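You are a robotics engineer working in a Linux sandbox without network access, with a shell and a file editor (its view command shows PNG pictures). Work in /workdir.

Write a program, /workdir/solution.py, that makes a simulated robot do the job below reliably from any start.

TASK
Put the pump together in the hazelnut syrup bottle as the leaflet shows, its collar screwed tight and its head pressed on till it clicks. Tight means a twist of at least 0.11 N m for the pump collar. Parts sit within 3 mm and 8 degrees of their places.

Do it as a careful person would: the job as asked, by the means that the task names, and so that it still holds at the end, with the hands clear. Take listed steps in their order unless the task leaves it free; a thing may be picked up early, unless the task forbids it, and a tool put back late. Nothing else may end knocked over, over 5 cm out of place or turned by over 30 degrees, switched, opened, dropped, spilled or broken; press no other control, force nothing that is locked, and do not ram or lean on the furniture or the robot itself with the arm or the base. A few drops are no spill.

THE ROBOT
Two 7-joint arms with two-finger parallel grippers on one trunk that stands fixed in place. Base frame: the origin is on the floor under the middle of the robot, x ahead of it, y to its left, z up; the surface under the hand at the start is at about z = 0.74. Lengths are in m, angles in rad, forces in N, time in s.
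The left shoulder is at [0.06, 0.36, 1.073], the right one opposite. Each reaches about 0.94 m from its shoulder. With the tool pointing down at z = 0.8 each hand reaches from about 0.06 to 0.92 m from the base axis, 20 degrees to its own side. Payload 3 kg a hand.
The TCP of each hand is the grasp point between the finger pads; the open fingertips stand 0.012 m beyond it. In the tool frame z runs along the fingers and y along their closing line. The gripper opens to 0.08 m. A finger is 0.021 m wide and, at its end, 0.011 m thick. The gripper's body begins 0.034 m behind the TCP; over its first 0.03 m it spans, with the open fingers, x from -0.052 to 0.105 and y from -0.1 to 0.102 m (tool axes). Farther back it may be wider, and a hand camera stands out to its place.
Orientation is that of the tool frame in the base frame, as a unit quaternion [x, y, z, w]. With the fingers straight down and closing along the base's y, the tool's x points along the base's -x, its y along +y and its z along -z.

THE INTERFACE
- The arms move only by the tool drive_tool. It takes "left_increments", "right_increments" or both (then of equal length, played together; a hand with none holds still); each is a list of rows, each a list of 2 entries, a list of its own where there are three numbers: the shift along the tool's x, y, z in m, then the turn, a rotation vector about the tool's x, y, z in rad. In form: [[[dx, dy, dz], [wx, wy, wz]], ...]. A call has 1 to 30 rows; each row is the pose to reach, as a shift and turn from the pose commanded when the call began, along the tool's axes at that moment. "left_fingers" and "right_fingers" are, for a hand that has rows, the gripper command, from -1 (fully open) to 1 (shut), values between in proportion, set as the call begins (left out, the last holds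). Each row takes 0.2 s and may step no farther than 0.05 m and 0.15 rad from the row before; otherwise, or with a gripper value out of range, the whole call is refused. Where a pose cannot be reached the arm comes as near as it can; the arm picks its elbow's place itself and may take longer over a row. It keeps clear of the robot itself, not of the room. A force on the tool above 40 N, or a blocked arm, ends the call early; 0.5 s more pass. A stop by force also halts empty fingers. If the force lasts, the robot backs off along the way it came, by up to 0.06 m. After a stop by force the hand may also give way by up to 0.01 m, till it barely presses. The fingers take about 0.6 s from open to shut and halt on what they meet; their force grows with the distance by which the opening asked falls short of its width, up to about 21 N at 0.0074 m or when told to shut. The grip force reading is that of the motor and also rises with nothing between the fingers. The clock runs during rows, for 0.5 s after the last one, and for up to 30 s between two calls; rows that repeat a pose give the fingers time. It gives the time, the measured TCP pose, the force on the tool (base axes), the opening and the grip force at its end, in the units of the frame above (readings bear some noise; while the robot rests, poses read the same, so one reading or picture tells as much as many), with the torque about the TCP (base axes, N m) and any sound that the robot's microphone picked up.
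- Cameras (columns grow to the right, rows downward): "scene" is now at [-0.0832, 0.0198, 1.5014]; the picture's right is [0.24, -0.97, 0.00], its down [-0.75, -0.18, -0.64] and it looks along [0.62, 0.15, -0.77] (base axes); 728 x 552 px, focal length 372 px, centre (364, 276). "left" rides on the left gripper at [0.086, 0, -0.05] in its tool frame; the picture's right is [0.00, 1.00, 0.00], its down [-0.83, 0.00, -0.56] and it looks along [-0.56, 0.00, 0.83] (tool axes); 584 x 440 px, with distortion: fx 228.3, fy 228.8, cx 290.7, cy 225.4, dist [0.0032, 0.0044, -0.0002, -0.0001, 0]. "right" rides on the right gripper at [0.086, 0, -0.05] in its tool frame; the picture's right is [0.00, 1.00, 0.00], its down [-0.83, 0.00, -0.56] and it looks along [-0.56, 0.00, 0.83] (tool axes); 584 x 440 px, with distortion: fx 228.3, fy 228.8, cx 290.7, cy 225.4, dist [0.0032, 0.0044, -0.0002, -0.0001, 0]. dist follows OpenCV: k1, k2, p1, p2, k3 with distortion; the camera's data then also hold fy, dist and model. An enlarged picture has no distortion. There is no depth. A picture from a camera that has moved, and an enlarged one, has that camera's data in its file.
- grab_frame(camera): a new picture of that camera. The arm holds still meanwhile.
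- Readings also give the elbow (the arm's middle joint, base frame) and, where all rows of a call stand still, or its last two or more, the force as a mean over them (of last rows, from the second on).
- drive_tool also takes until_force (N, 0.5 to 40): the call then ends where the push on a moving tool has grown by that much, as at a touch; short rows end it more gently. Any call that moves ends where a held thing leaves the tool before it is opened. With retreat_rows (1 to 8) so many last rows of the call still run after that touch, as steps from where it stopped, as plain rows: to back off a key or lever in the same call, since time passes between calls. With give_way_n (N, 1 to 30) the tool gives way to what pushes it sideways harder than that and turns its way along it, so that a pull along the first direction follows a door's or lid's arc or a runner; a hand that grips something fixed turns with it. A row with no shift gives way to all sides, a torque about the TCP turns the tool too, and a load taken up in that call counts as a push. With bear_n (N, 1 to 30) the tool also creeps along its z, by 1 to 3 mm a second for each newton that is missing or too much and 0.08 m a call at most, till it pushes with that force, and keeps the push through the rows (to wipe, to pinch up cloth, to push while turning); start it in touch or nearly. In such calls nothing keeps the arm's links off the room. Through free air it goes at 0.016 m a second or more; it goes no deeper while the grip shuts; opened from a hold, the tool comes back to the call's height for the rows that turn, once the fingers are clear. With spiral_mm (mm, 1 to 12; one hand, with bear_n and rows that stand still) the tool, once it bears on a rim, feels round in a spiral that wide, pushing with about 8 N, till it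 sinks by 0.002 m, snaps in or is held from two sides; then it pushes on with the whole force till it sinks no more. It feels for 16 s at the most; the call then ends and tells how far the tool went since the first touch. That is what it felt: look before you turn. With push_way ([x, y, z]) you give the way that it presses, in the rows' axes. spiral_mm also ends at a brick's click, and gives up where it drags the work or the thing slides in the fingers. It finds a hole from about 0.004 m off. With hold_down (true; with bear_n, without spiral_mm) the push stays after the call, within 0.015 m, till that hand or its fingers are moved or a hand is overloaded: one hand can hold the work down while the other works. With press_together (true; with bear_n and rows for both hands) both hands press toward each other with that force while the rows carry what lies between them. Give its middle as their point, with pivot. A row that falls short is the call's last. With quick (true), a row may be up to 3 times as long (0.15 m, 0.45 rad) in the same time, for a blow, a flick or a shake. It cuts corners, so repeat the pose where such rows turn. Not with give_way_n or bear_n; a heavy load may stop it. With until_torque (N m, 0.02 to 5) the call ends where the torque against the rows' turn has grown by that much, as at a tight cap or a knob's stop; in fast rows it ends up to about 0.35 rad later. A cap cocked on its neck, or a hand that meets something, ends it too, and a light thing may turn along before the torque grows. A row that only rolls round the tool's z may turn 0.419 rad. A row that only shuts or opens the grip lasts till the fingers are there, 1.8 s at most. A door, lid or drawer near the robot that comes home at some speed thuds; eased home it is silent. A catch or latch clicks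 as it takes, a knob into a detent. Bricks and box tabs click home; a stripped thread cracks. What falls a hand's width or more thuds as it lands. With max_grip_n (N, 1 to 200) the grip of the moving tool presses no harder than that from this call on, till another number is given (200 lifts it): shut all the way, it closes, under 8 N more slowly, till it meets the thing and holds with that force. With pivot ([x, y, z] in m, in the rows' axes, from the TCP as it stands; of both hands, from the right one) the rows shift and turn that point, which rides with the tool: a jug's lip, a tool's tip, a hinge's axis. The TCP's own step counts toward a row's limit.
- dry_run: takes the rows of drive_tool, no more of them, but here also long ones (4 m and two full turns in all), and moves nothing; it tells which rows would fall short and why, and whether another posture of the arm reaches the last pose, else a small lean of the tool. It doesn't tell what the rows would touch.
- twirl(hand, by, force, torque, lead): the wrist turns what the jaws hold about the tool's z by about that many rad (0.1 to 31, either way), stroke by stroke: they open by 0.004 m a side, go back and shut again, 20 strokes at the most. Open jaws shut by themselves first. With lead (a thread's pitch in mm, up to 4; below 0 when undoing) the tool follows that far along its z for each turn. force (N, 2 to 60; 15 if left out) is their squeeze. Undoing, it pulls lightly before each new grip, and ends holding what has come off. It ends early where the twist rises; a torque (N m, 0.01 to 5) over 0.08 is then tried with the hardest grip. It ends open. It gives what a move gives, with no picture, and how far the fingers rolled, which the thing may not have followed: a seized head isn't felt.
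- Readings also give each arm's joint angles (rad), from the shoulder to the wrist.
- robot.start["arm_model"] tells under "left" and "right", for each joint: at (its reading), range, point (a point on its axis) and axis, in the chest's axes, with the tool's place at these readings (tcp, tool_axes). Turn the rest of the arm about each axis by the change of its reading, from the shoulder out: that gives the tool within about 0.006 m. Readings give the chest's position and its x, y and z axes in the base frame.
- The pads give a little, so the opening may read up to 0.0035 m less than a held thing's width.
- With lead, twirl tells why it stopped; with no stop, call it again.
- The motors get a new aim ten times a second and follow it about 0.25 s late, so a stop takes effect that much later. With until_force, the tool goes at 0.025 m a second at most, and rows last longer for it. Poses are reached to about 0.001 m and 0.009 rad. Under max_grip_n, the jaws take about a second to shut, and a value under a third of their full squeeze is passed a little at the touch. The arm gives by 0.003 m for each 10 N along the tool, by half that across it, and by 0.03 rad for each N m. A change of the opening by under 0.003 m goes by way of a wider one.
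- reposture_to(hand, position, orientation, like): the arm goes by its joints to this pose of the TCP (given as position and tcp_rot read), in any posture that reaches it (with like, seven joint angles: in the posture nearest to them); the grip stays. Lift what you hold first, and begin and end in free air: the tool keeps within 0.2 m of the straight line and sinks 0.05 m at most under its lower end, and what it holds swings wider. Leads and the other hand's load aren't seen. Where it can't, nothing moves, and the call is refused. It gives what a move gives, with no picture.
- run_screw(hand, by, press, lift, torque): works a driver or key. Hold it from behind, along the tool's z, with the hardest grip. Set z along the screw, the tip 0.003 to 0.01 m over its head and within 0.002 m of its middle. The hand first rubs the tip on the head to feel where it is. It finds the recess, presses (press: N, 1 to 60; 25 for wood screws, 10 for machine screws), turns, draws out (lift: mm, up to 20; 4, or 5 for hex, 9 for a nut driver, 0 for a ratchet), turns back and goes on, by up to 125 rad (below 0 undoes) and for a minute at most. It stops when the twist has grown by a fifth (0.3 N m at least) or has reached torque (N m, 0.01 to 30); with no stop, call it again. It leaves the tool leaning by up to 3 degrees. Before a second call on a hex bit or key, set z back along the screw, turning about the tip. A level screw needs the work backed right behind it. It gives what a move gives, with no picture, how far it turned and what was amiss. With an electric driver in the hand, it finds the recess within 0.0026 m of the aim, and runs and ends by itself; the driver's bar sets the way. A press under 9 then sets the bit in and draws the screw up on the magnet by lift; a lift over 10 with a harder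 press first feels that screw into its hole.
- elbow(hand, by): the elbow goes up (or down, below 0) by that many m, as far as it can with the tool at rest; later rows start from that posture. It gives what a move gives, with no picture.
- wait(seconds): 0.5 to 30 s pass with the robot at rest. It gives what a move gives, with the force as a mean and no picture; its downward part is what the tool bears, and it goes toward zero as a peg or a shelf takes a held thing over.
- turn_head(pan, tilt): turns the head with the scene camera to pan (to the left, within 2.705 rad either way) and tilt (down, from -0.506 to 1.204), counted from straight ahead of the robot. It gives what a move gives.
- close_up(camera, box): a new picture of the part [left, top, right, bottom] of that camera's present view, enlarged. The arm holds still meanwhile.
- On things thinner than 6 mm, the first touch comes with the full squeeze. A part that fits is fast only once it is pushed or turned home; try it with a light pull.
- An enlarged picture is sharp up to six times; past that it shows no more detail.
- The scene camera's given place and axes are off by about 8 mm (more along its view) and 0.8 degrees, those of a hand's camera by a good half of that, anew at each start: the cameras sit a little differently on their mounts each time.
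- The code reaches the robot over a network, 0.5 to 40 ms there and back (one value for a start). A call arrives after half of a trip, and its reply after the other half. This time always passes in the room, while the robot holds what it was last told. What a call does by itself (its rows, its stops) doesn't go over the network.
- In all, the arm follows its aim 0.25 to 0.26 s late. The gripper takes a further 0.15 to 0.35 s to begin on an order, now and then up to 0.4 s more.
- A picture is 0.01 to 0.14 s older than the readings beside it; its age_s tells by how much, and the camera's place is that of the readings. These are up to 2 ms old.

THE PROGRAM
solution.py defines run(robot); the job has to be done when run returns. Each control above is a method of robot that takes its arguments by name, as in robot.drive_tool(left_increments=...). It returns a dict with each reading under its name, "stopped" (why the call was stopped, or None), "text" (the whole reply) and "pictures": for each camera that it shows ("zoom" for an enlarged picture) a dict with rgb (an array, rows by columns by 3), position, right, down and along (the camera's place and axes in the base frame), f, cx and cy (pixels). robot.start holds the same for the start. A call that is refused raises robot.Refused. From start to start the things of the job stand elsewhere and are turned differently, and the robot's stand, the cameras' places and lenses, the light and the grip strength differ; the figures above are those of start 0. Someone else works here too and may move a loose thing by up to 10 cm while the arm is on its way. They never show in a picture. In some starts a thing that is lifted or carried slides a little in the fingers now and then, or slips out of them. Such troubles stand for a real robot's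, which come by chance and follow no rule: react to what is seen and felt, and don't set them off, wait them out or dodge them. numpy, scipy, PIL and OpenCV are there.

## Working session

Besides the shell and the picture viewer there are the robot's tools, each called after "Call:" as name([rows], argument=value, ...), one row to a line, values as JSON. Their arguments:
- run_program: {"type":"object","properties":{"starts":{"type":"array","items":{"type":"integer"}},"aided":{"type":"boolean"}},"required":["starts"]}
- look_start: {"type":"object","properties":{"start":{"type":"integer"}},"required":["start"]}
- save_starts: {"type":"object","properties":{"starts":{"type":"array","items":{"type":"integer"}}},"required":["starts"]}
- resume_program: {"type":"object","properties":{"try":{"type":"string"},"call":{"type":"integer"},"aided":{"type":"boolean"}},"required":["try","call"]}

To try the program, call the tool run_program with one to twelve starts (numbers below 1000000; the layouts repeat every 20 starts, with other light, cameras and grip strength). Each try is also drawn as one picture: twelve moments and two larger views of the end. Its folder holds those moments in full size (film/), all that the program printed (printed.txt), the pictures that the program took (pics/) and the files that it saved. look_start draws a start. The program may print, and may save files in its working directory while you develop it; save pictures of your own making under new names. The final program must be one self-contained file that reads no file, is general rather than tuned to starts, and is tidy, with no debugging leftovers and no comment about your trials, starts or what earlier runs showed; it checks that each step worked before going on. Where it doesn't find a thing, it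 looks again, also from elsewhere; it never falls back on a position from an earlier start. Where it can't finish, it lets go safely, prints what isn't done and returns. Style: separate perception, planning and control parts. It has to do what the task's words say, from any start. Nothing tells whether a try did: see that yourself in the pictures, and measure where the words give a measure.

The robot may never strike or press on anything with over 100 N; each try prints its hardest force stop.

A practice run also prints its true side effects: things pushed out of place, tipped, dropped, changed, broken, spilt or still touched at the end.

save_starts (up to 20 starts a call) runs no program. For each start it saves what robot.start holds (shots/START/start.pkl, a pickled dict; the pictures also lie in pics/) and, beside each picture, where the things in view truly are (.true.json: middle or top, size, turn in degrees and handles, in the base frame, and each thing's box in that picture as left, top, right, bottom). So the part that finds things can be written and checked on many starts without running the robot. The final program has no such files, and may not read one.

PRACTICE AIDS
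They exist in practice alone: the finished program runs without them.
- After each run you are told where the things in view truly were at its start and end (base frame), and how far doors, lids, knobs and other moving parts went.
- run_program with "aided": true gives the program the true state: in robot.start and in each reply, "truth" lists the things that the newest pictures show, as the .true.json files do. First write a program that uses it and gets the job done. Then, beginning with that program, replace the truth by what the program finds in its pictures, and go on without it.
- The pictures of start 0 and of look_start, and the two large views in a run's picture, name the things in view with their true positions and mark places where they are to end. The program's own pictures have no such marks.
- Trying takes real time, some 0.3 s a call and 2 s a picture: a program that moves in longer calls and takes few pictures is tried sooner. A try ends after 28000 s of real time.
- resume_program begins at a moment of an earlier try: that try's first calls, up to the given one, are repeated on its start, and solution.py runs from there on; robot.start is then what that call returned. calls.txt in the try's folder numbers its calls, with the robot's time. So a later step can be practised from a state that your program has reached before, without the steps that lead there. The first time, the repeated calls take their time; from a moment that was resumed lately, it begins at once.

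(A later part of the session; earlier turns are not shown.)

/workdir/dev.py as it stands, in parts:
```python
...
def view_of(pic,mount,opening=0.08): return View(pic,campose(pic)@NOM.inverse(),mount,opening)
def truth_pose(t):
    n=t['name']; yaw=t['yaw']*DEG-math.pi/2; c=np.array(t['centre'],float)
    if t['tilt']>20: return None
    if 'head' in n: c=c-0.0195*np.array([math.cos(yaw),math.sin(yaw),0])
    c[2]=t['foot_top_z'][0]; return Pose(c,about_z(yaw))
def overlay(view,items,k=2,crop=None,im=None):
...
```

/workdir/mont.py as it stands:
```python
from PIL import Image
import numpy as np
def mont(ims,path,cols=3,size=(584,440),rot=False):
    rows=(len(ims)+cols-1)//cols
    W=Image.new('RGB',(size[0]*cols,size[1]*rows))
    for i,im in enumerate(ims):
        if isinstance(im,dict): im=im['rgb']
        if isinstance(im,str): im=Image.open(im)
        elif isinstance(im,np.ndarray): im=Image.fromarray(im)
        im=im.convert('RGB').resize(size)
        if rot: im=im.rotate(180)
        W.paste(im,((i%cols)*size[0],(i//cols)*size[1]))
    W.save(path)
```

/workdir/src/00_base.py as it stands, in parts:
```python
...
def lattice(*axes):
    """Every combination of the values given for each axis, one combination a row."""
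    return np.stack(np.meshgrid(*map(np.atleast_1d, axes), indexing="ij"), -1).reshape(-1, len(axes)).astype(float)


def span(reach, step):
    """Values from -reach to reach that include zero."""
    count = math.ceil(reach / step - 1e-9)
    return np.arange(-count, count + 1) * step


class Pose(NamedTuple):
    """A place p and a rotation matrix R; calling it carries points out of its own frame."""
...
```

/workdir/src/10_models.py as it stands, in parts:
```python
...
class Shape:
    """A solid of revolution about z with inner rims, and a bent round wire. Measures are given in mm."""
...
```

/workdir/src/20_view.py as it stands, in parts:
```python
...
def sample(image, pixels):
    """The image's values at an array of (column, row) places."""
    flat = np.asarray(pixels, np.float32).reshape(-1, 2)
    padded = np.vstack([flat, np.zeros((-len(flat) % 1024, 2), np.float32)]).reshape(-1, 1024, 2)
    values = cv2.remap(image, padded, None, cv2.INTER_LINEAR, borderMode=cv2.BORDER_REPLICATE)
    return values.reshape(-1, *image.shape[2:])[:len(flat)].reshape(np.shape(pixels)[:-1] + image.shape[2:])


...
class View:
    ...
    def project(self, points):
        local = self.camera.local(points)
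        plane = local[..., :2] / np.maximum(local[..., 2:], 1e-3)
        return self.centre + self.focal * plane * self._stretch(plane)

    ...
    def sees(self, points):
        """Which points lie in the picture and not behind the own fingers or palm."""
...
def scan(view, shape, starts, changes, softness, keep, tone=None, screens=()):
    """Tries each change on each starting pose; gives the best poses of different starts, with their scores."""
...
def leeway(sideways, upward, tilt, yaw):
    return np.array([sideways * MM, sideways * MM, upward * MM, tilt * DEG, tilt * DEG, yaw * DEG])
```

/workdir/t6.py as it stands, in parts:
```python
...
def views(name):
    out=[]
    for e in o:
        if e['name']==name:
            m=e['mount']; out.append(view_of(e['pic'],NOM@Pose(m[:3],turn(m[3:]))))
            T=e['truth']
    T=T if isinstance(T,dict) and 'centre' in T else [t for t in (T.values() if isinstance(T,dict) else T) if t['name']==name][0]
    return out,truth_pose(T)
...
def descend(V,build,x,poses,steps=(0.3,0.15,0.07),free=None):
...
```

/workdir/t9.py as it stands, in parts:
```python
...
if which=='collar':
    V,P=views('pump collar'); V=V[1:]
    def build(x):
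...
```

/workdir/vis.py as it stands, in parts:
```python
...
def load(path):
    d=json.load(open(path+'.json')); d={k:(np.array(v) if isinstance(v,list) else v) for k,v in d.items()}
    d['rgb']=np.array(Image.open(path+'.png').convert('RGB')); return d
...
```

View /workdir/pics/leaf.png

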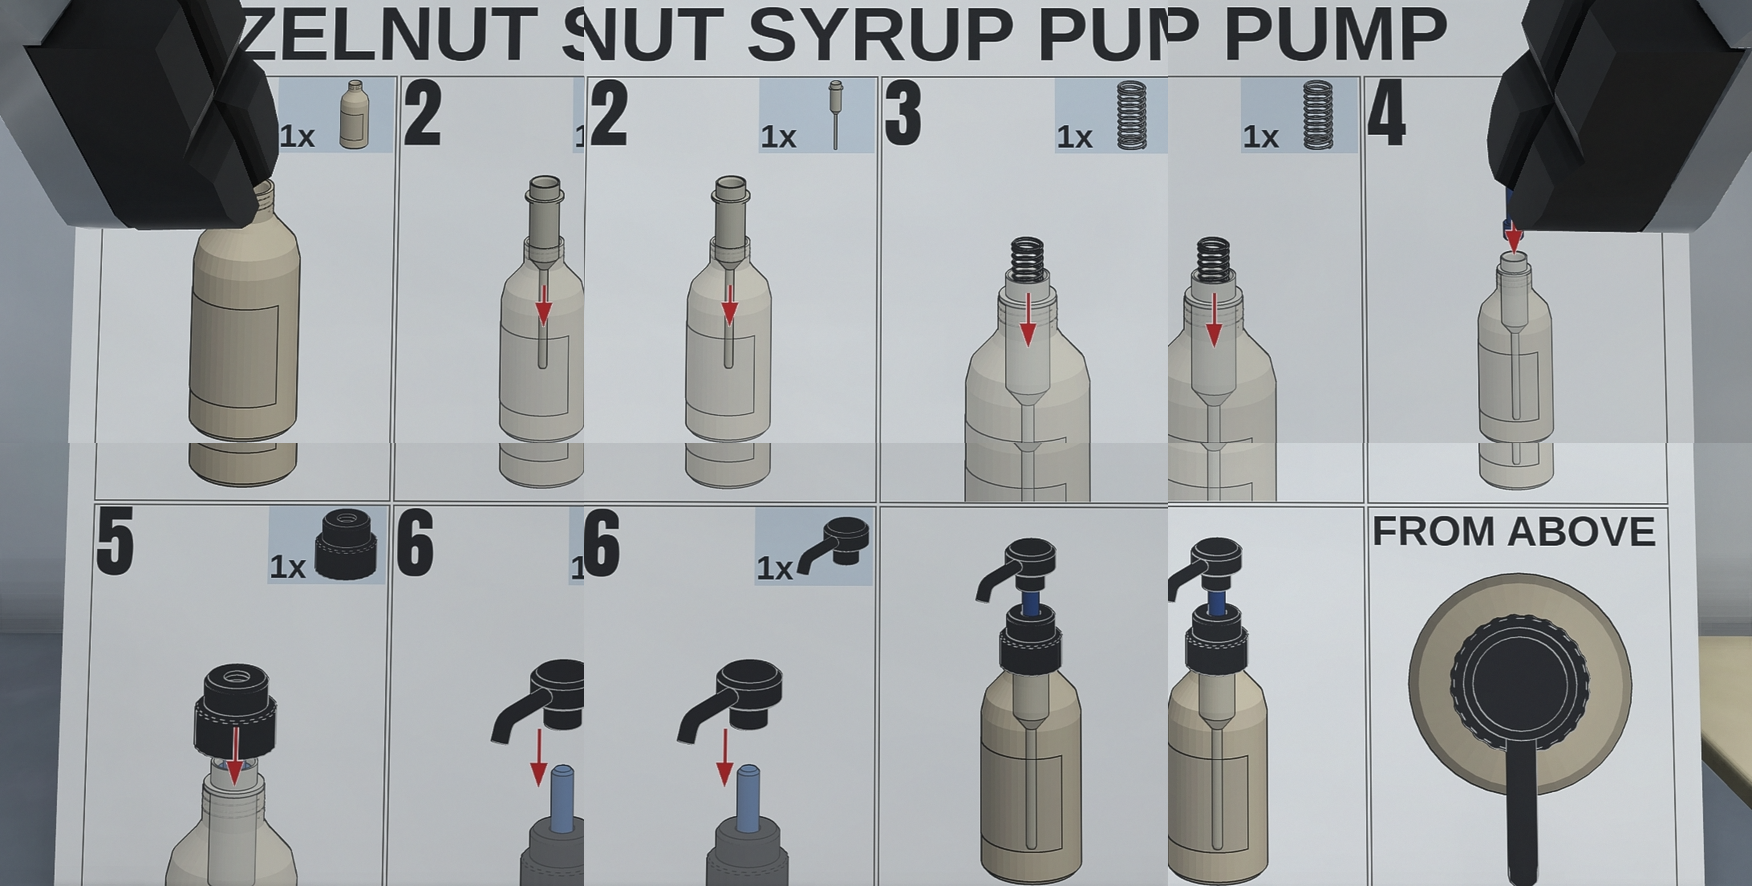

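View /workdir/pics/barrel.png

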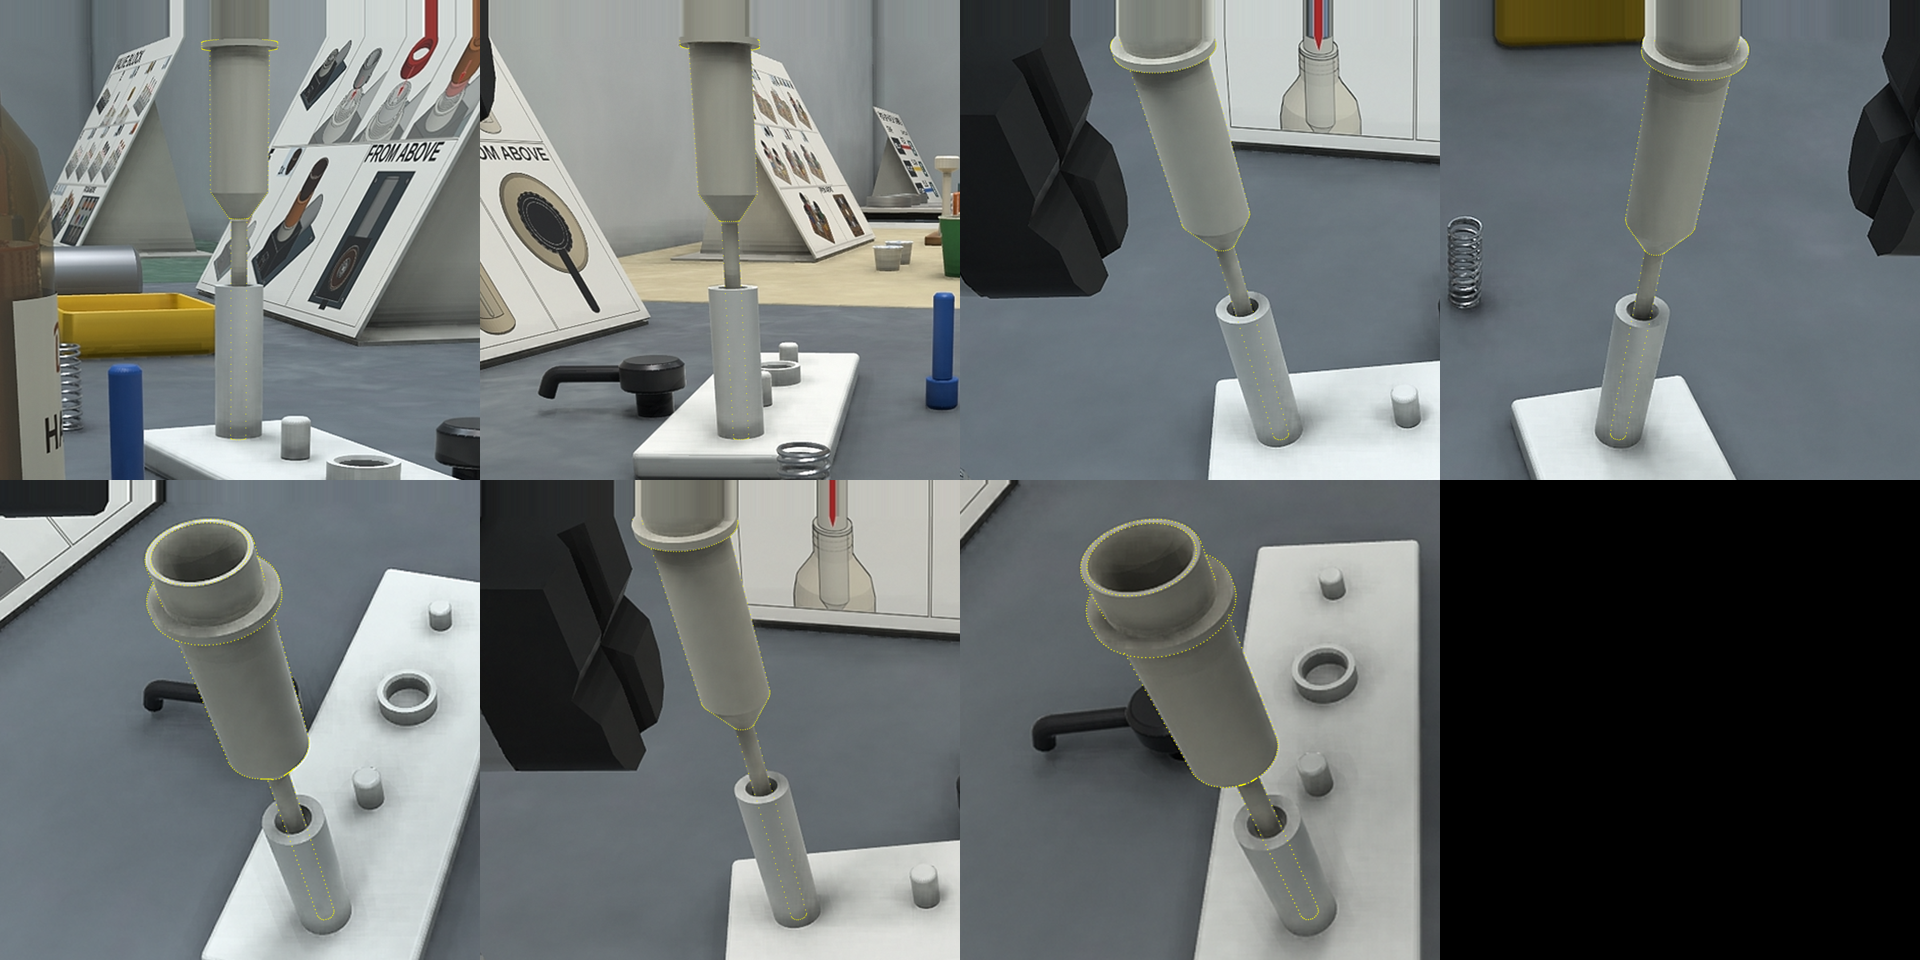

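```bash
cd /workdir; cat > t10.py <<'E'
from t6 import *
V,P=views('pump collar'); 
def build(x):
    a,b,c,d,e,f,g,h,r=x
    return Shape([(a,0),(a,b),(c,d),(e,d),(e,f),(g,h)],[(r,h)])
x=[17.8,18,16,20,14,31,12.5,33,5.5]
sh=build(x)
poses=[fit([v],sh,scan(v,sh,[P],lattice(span(2.5,.25),span(2.5,.25),0,0,0,0)*MM,0.3*MM,1)[0][1],leeway(2,.3,.3,5),(1,0.6,0.5)).pose for v in V]
print([p.p for p in poses],P.p)
import t6
def cost2(V,shape,poses): return cost(V,shape,[Pose(np.r_[p.p[:2],0.74]) for p in poses],leeway(2,0.3,0.3,10))
t6.cost,old=cost2,t6.cost
cost=old
x,poses=descend(V,build,x,poses,steps=(0.3,0.15,0.07))
print([p.p for p in poses])
mont([overlay(v,[(build(x),p)],3,1.3) for v,p in zip(V,poses)],'pics/collar.png',cols=4,size=(480,480),rot=True)
E
python t10.py
```

```text
[array([0.4148, 0.0071, 0.7404]), array([0.4142, 0.0053, 0.7408]), array([0.4152, 0.007 , 0.7402]), array([0.4146, 0.0069, 0.7401]), array([0.4146, 0.0064, 0.7401]), array([0.4149, 0.0086, 0.7402]), array([0.4155, 0.0068, 0.7405])] [0.415 0.007 0.74 ]
0.3 0.696 [18.4 18.3 16.  20.  14.6 31.  13.1 33.3  5.8]
0.15 0.679 [18.4  18.15 15.85 20.   14.6  31.15 12.95 33.3   5.8 ]
0.07 0.657 [18.47 17.94 15.85 20.   14.6  31.01 12.95 33.23  5.73]
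[array([0.4153, 0.0089, 0.74  ]), array([0.4148, 0.0042, 0.7405]), array([0.4157, 0.0066, 0.7398]), array([0.4152, 0.0074, 0.7398]), array([0.4151, 0.0057, 0.7398]), array([0.4153, 0.008 , 0.7401]), array([0.4147, 0.0065, 0.7401])]
```

View /workdir/pics/collar.png

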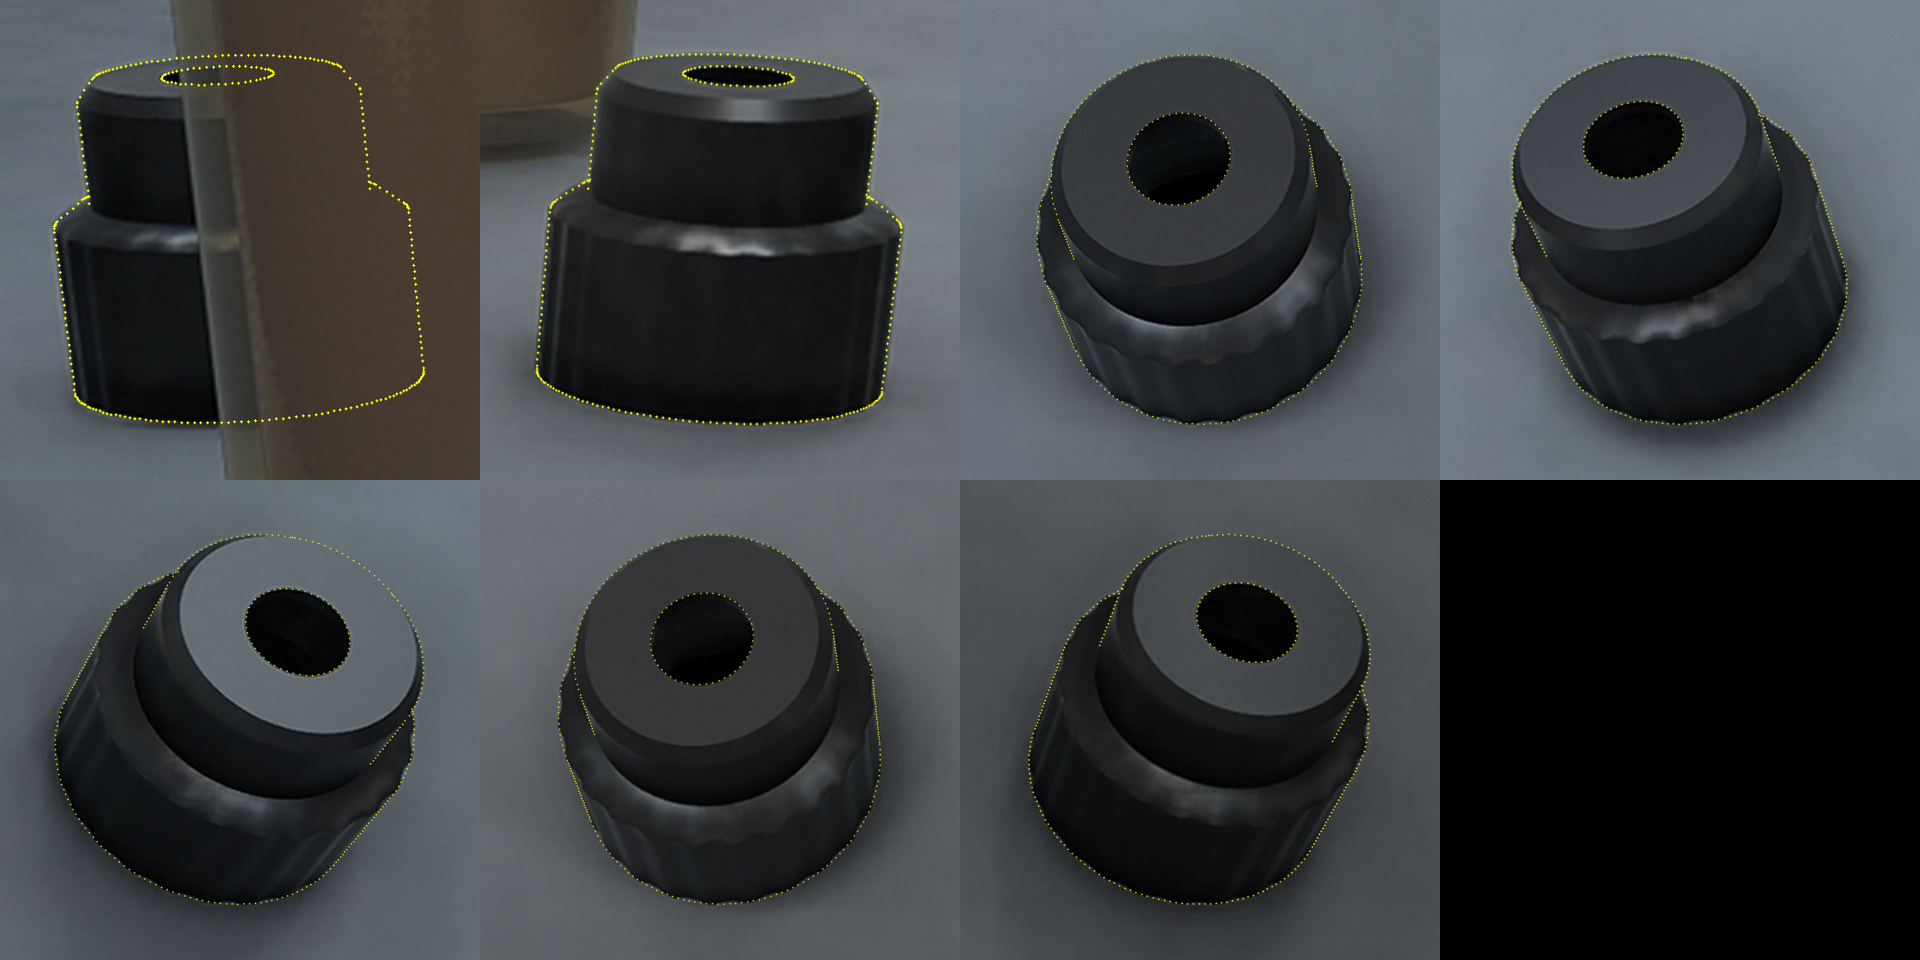

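```bash
cd /workdir; cat > t11.py <<'E'
from dev import *
ims=[]
for s in (21,29,34,37,39):
    d=pickle.load(open('data/s%d.pkl'%s,'rb'))
    for side in('left','right'): ims.append(d['wide'][side]['pictures'][side])
d=pickle.load(open('data/s29.pkl','rb'))
ims+= [t['pictures']['zoom'] for t in d['tiles']['left'][:2]]
mont(ims,'pics/a.png',cols=4,size=(490,370),rot=True)
print(type(d['zoom']['left']['pump spring']),d['zoom']['left']['pump spring'].keys())
print({k:v for k,v in d['tiles']['left'][0]['pictures']['zoom'].items() if k!='rgb'})
M=pickle.load(open('data/mounts.pkl','rb')); print(M.keys(), M[20])
E
python t11.py
```

```text
<class 'dict'> dict_keys(['position', 'right', 'down', 'along', 'f', 'cx', 'cy', 'age_s', 'rgb'])
{'position': array([0.2642, 0.1712, 1.1418]), 'right': array([0.0001, 1.    , 0.0015]), 'down': array([ 0.8276, -0.001 ,  0.5614]), 'along': array([ 0.5614,  0.0012, -0.8276]), 'f': 581.7, 'cx': 656.5, 'cy': 519.0, 'age_s': 0.047}
dict_keys([20, 21, 22, 23, 24, 25, 26, 27, 28, 29, 30, 31, 32, 33, 34, 35, 36, 37, 38, 39]) {'left': Pose(p=array([ 0.0863,  0.0024, -0.0504]), R=array([[-0.0036, -0.8279, -0.5609],
       [ 1.    , -0.0016, -0.0041],
       [ 0.0025, -0.5609,  0.8279]])), 'right': Pose(p=array([ 0.0844,  0.001 , -0.049 ]), R=array([[ 0.0107, -0.826 , -0.5636],
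       [ 0.9999,  0.0068,  0.0091],
       [-0.0037, -0.5637,  0.826 ]]))}
```

View /workdir/pics/a.png

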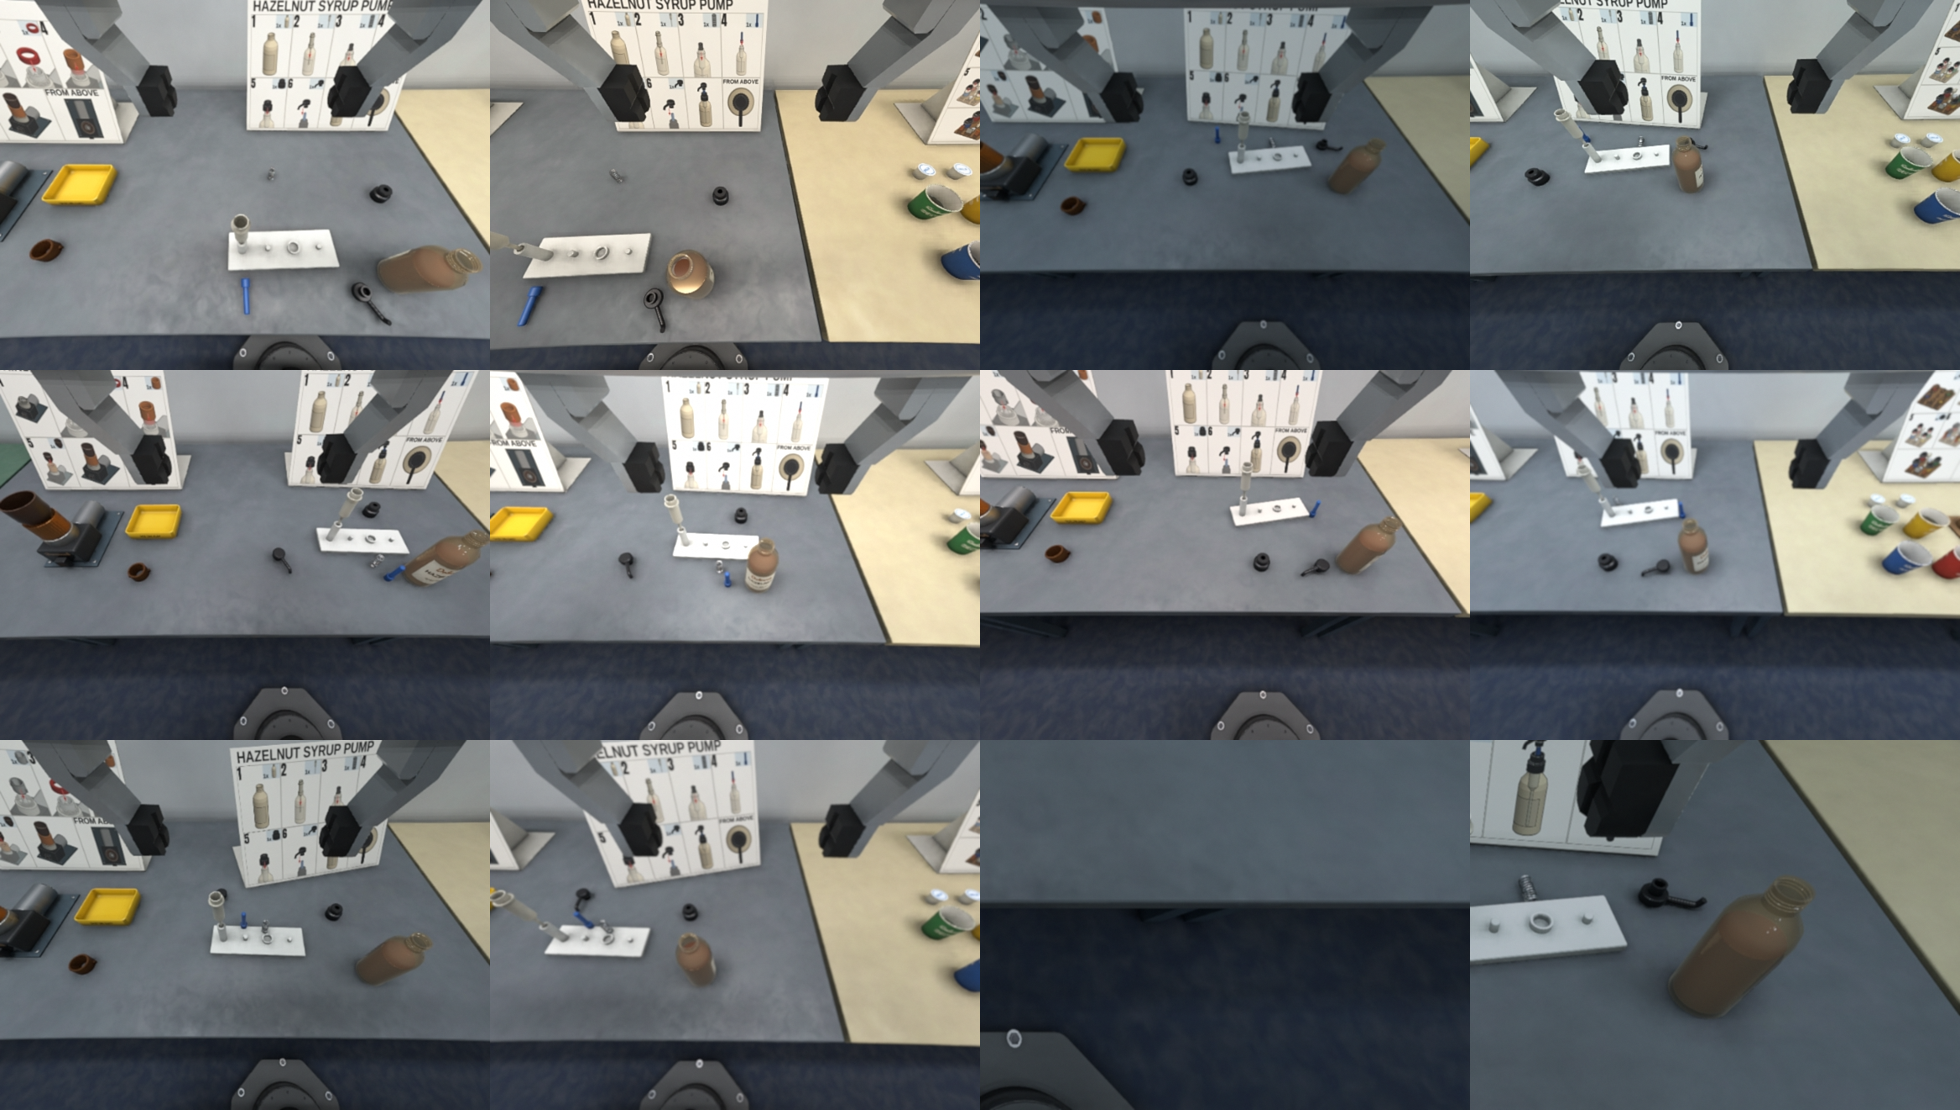

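```bash
cd /workdir; cat > t12.py <<'E'
from dev import *
M=pickle.load(open('data/mounts.pkl','rb'))
SH={'hazelnut syrup bottle':Shape([(26.85,0),(29.5,3.1),(29.5,101),(27.3,111.3),(17,124)]),
'pump barrel':Shape([(10.35,88.35),(10.35,134.85)]),
'pump plunger':Shape([(6.65,0),(7.8,1.15),(7.8,13.8),(4.9,14),(4.9,52.3),(3.65,54)]),
'pump collar':Shape([(18.1,0),(18.1,17.8),(15.6,19.8),(14.35,19.8),(14.35,30.8),(12.75,33)]),
'pump head':Shape([(8.5,0),(8.5,11.7),(13.4,11.7),(15,13.3),(15,23),(12.8,25.5)]),
'pump spring':Shape([(7,0),(7,36)]),'drying stand':Shape([(40,11),(40,12)])}
def table_colour(view):
    pts=lattice(np.arange(0.38,0.72,0.01),np.arange(-0.28,0.38,0.01),0.74)
    c=sample(view.smooth,view.project(pts[view.sees(pts)]))
    L=np.log(c+4); m=np.median(L,0)
    for _ in range(4):
        w=np.exp(-((L-m)**2).sum(1)/0.25**2); m=w@L/w.sum()
    return m
S={k:[] for k in list(SH)+['table','floor','beige']}
for s in range(20,40):
    d=pickle.load(open('data/s%d.pkl'%s,'rb'))
    for side in('left','right'):
        v=view_of(d['wide'][side]['pictures'][side],M[s][side]); m=table_colour(v)
        def feat(P):
            P=P[v.sees(P)]
            if len(P)<5: return None
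            r=np.log(sample(v.smooth,v.project(P))+4)-m
            return np.column_stack([r.mean(1),r[:,0]-r[:,2],r[:,0]-r[:,1]])
        for n,sh in SH.items():
            p=truth_pose(d['truth'][n])
            if p is None: continue
            f=feat(p(sh.core))
            if f is not None: S[n].append(np.median(f,0))
        f=feat(lattice(np.arange(0.38,0.72,0.02),np.arange(-0.28,0.38,0.02),0.74)); S['table']+=[np.percentile(f,20,0),np.percentile(f,80,0)]
        f=feat(lattice(np.arange(0.18,0.22,0.01),np.arange(-0.28,0.38,0.02),0.74)); 
        if f is not None: S['floor'].append(np.median(f,0))
        f=feat(lattice(np.arange(0.4,0.6,0.01),[-0.42],0.74)); 
        if f is not None: S['beige'].append(np.median(f,0))
for k,a in S.items():
    a=np.array(a); print(k,len(a)); print(np.percentile(a,[0,10,50,90,100],0).T.round(2))
E
python t12.py
```

```text
Traceback (most recent call last):
  File "/workdir/t12.py", line 27, in <module>
    p=truth_pose(d['truth'][n])
                 ~~~~~~~~~~^^^
KeyError: 'drying stand'
```

```bash
cd /workdir; python - <<'E'
import pickle,json,glob
for s in range(20,40):
    d=pickle.load(open('data/s%d.pkl'%s,'rb'))
    T=d['truth']; 
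    for t in d['start']['truth']: T.setdefault(t['name'],t)
    for side in ('left','right'):
        for r in d['tiles'][side]:
            for t in r.get('truth',[]): T.setdefault(t['name'],t)
    for f in glob.glob('shots/%d/**/*.true.json'%(s-20),recursive=True):
        j=json.load(open(f)); j=j if isinstance(j,list) else j.get('things',j)
        for t in j: T.setdefault(t['name'],t)
    pickle.dump(d,open('data/s%d.pkl'%s,'wb'))
    print(s,' | '.join('%s %.3f %.3f %.3f y%d t%d'%(n.split()[-1],*T[n]['centre'][:2],T[n]['foot_top_z'][0],T[n]['yaw'],T[n]['tilt']) if n in T else n+'?' for n in ['hazelnut syrup bottle','drying stand','pump barrel','pump spring','pump plunger','pump collar','pump head']))
print(set(T))
E
sed -i "s/p=truth_pose(d\['truth'\]\[n\])/p=truth_pose(d['truth'][n]) if n in d['truth'] else None/" t12.py; python t12.py
```

```text
20 bottle 0.440 -0.026 0.740 y-110 t0 | stand 0.597 0.233 0.740 y-70 t0 | barrel 0.571 0.306 0.752 y-70 t0 | spring 0.616 -0.034 0.740 y75 t0 | plunger 0.512 0.003 0.740 y-142 t0 | collar 0.439 0.089 0.740 y132 t0 | head 0.711 0.250 0.740 y1 t0
21 bottle 0.318 -0.104 0.740 y59 t0 | stand 0.364 0.102 0.740 y-88 t0 | barrel 0.361 0.180 0.752 y-88 t0 | spring 0.539 0.111 0.740 y110 t0 | plunger 0.285 0.172 0.736 y92 t94 | collar 0.487 -0.140 0.740 y113 t0 | head 0.274 -0.042 0.740 y122 t180
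22 bottle 0.580 -0.184 0.740 y-25 t0 | stand 0.644 0.129 0.740 y-91 t0 | barrel 0.646 0.207 0.752 y-91 t0 | spring 0.531 0.186 0.740 y-109 t0 | plunger 0.690 0.269 0.740 y-15 t0 | collar 0.567 -0.099 0.740 y-93 t0 | head 0.572 0.255 0.740 y60 t0
23 bottle 0.504 -0.141 0.740 y47 t0 | stand 0.435 0.051 0.740 y-101 t0 | barrel 0.449 0.127 0.752 y-101 t0 | spring 0.339 -0.033 0.740 y17 t0 | plunger 0.333 -0.139 0.740 y126 t0 | collar 0.531 0.092 0.740 y-128 t0 | head 0.558 -0.013 0.740 y125 t0
24 bottle 0.455 -0.155 0.740 y175 t0 | stand 0.530 0.030 0.740 y-90 t0 | barrel 0.530 0.108 0.752 y-90 t0 | spring 0.483 0.008 0.740 y-4 t0 | plunger 0.325 0.026 0.740 y144 t0 | collar 0.334 -0.096 0.740 y15 t0 | head 0.621 0.049 0.740 y111 t0
25 bottle 0.487 0.125 0.740 y-175 t0 | stand 0.593 0.140 0.740 y-91 t0 | barrel 0.594 0.218 0.752 y-91 t0 | spring 0.660 0.042 0.740 y-27 t0 | plunger 0.443 -0.031 0.740 y4 t0 | collar 0.463 0.209 0.740 y60 t0 | head 0.653 0.157 0.740 y-25 t0
26 bottle 0.391 -0.079 0.740 y172 t0 | stand 0.570 -0.042 0.740 y-101 t0 | barrel 0.585 0.035 0.752 y-101 t0 | spring 0.311 0.162 0.740 y168 t0 | plunger 0.476 -0.150 0.740 y-31 t0 | collar 0.452 0.203 0.740 y-46 t0 | head 0.299 0.079 0.740 y178 t0
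27 bottle 0.500 -0.182 0.740 y170 t0 | stand 0.587 -0.001 0.740 y-57 t0 | barrel 0.544 0.064 0.752 y-57 t0 | spring 0.400 0.038 0.740 y72 t0 | plunger 0.459 0.099 0.740 y1 t0 | collar 0.450 0.007 0.740 y24 t0 | head 0.635 -0.021 0.752 y-139 t0
28 bottle 0.531 -0.113 0.740 y-32 t0 | stand 0.577 0.075 0.740 y-98 t0 | barrel 0.588 0.153 0.752 y-98 t0 | spring 0.624 0.231 0.740 y-178 t0 | plunger 0.410 0.067 0.740 y11 t0 | collar 0.398 0.248 0.740 y-177 t0 | head 0.422 0.142 0.740 y-40 t0
29 bottle 0.524 -0.117 0.740 y17 t0 | stand 0.600 0.051 0.740 y-83 t0 | barrel 0.591 0.128 0.752 y-83 t0 | spring 0.657 0.033 0.738 y-83 t90 | plunger 0.672 0.190 0.740 y-136 t0 | collar 0.539 0.255 0.740 y123 t0 | head 0.645 -0.124 0.740 y161 t180
30 bottle 0.304 -0.064 0.740 y19 t0 | stand 0.534 0.089 0.740 y-68 t0 | barrel 0.505 0.162 0.752 y-68 t0 | spring 0.288 0.030 0.740 y81 t0 | plunger 0.271 0.133 0.740 y67 t0 | collar 0.450 -0.139 0.740 y122 t0 | head 0.372 0.046 0.740 y123 t0
31 bottle 0.409 -0.203 0.740 y158 t0 | stand 0.467 -0.039 0.740 y-76 t0 | barrel 0.448 0.037 0.752 y-76 t0 | spring 0.506 -0.151 0.740 y138 t0 | plunger 0.560 -0.102 0.740 y-15 t0 | collar 0.490 0.111 0.740 y-120 t0 | head 0.353 -0.047 0.740 y-50 t0
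32 bottle 0.495 -0.206 0.740 y-6 t0 | stand 0.631 -0.086 0.740 y-79 t0 | barrel 0.616 -0.009 0.752 y-79 t0 | spring 0.383 0.128 0.740 y166 t0 | plunger 0.603 0.078 0.740 y58 t0 | collar 0.366 -0.085 0.740 y-47 t0 | head 0.611 0.171 0.740 y-179 t0
33 bottle 0.375 -0.004 0.740 y-174 t0 | stand 0.489 0.016 0.740 y-88 t0 | barrel 0.486 0.094 0.752 y-88 t0 | spring 0.447 -0.188 0.740 y-150 t0 | plunger 0.397 -0.172 0.740 y-48 t0 | collar 0.417 0.184 0.740 y16 t0 | head 0.637 0.001 0.740 y134 t0
34 bottle 0.456 -0.218 0.740 y-93 t0 | stand 0.548 -0.120 0.740 y-93 t0 | barrel 0.552 -0.042 0.752 y-93 t0 | spring 0.482 -0.130 0.740 y-92 t0 | plunger 0.447 -0.150 0.740 y9 t0 | collar 0.648 -0.181 0.740 y-6 t0 | head 0.486 0.082 0.740 y-63 t0
35 bottle 0.533 -0.100 0.740 y147 t0 | stand 0.658 0.032 0.740 y-73 t0 | barrel 0.635 0.107 0.752 y-73 t0 | spring 0.429 -0.047 0.740 y140 t0 | plunger 0.692 -0.018 0.752 y-28 t0 | collar 0.541 0.205 0.740 y-11 t0 | head 0.391 0.049 0.740 y-155 t0
36 bottle 0.446 -0.130 0.740 y107 t0 | stand 0.585 -0.010 0.740 y-82 t0 | barrel 0.574 0.067 0.752 y-82 t0 | spring 0.523 0.167 0.740 y176 t0 | plunger 0.508 -0.044 0.740 y-127 t0 | collar 0.415 0.007 0.740 y35 t0 | head 0.658 -0.003 0.740 y102 t0
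37 bottle 0.493 -0.122 0.740 y-18 t0 | stand 0.657 0.046 0.740 y-79 t0 | barrel 0.642 0.123 0.752 y-79 t0 | spring 0.688 0.120 0.740 y44 t0 | plunger 0.647 -0.073 0.740 y-87 t0 | collar 0.489 0.085 0.740 y-6 t0 | head 0.470 -0.030 0.740 y-156 t0
38 bottle 0.610 -0.260 0.740 y-135 t0 | stand 0.581 -0.048 0.740 y-59 t0 | barrel 0.541 0.019 0.752 y-59 t0 | spring 0.483 -0.273 0.740 y-84 t0 | plunger 0.376 -0.112 0.740 y-117 t0 | collar 0.392 -0.256 0.740 y-93 t0 | head 0.403 0.038 0.740 y120 t0
39 bottle 0.400 -0.096 0.740 y53 t0 | stand 0.470 0.141 0.740 y-92 t0 | barrel 0.472 0.219 0.752 y-92 t0 | spring 0.493 0.125 0.752 y-133 t0 | plunger 0.504 0.173 0.752 y120 t0 | collar 0.547 -0.052 0.740 y-89 t0 | head 0.583 0.232 0.740 y-85 t0
{'pump leaflet', 'pump barrel', 'pump head', 'pump plunger', 'pump collar', 'drying stand', 'pump spring', 'hazelnut syrup bottle'}
hazelnut syrup bottle 40
[[-0.53 -0.44 -0.26 -0.13 -0.07]
 [ 0.29  0.39  0.48  0.51  0.53]
 [ 0.13  0.17  0.24  0.26  0.27]]
pump barrel 40
[[-0.02  0.02  0.1   0.2   0.25]
 [ 0.13  0.15  0.17  0.19  0.21]
 [ 0.04  0.05  0.06  0.07  0.08]]
pump plunger 38
[[-0.77 -0.76 -0.56 -0.34  0.02]
 [-1.02 -0.92 -0.78 -0.59  0.35]
 [-0.5  -0.44 -0.35 -0.23  0.15]]
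pump collar 40
[[-1.24 -1.19 -0.94 -0.6   0.01]
 [ 0.    0.01  0.04  0.08  0.16]
 [ 0.01  0.02  0.03  0.05  0.07]]
pump head 36
[[-1.04 -0.95 -0.79 -0.53 -0.02]
 [ 0.    0.02  0.05  0.08  0.16]
 [ 0.01  0.02  0.03  0.06  0.06]]
pump spring 38
[[-0.54 -0.23 -0.13 -0.01  0.19]
 [ 0.    0.02  0.05  0.07  0.08]
 [ 0.01  0.01  0.02  0.04  0.04]]
drying stand 40
[[ 0.2   0.43  0.53  0.6   0.62]
 [ 0.02  0.07  0.1   0.12  0.26]
 [-0.    0.03  0.04  0.06  0.1 ]]
table 80
[[-0.11 -0.06  0.    0.07  0.11]
 [-0.02 -0.01 -0.    0.03  0.1 ]
 [-0.01 -0.01  0.    0.02  0.05]]
floor 40
[[-0.82 -0.78 -0.75 -0.69 -0.62]
 [-0.21 -0.19 -0.18 -0.17 -0.16]
 [-0.07 -0.06 -0.06 -0.05 -0.04]]
beige 40
[[-0.24 -0.11  0.42  0.48  0.49]
 [-0.01 -0.    0.33  0.34  0.35]
 [-0.01  0.01  0.1   0.11  0.12]]
```

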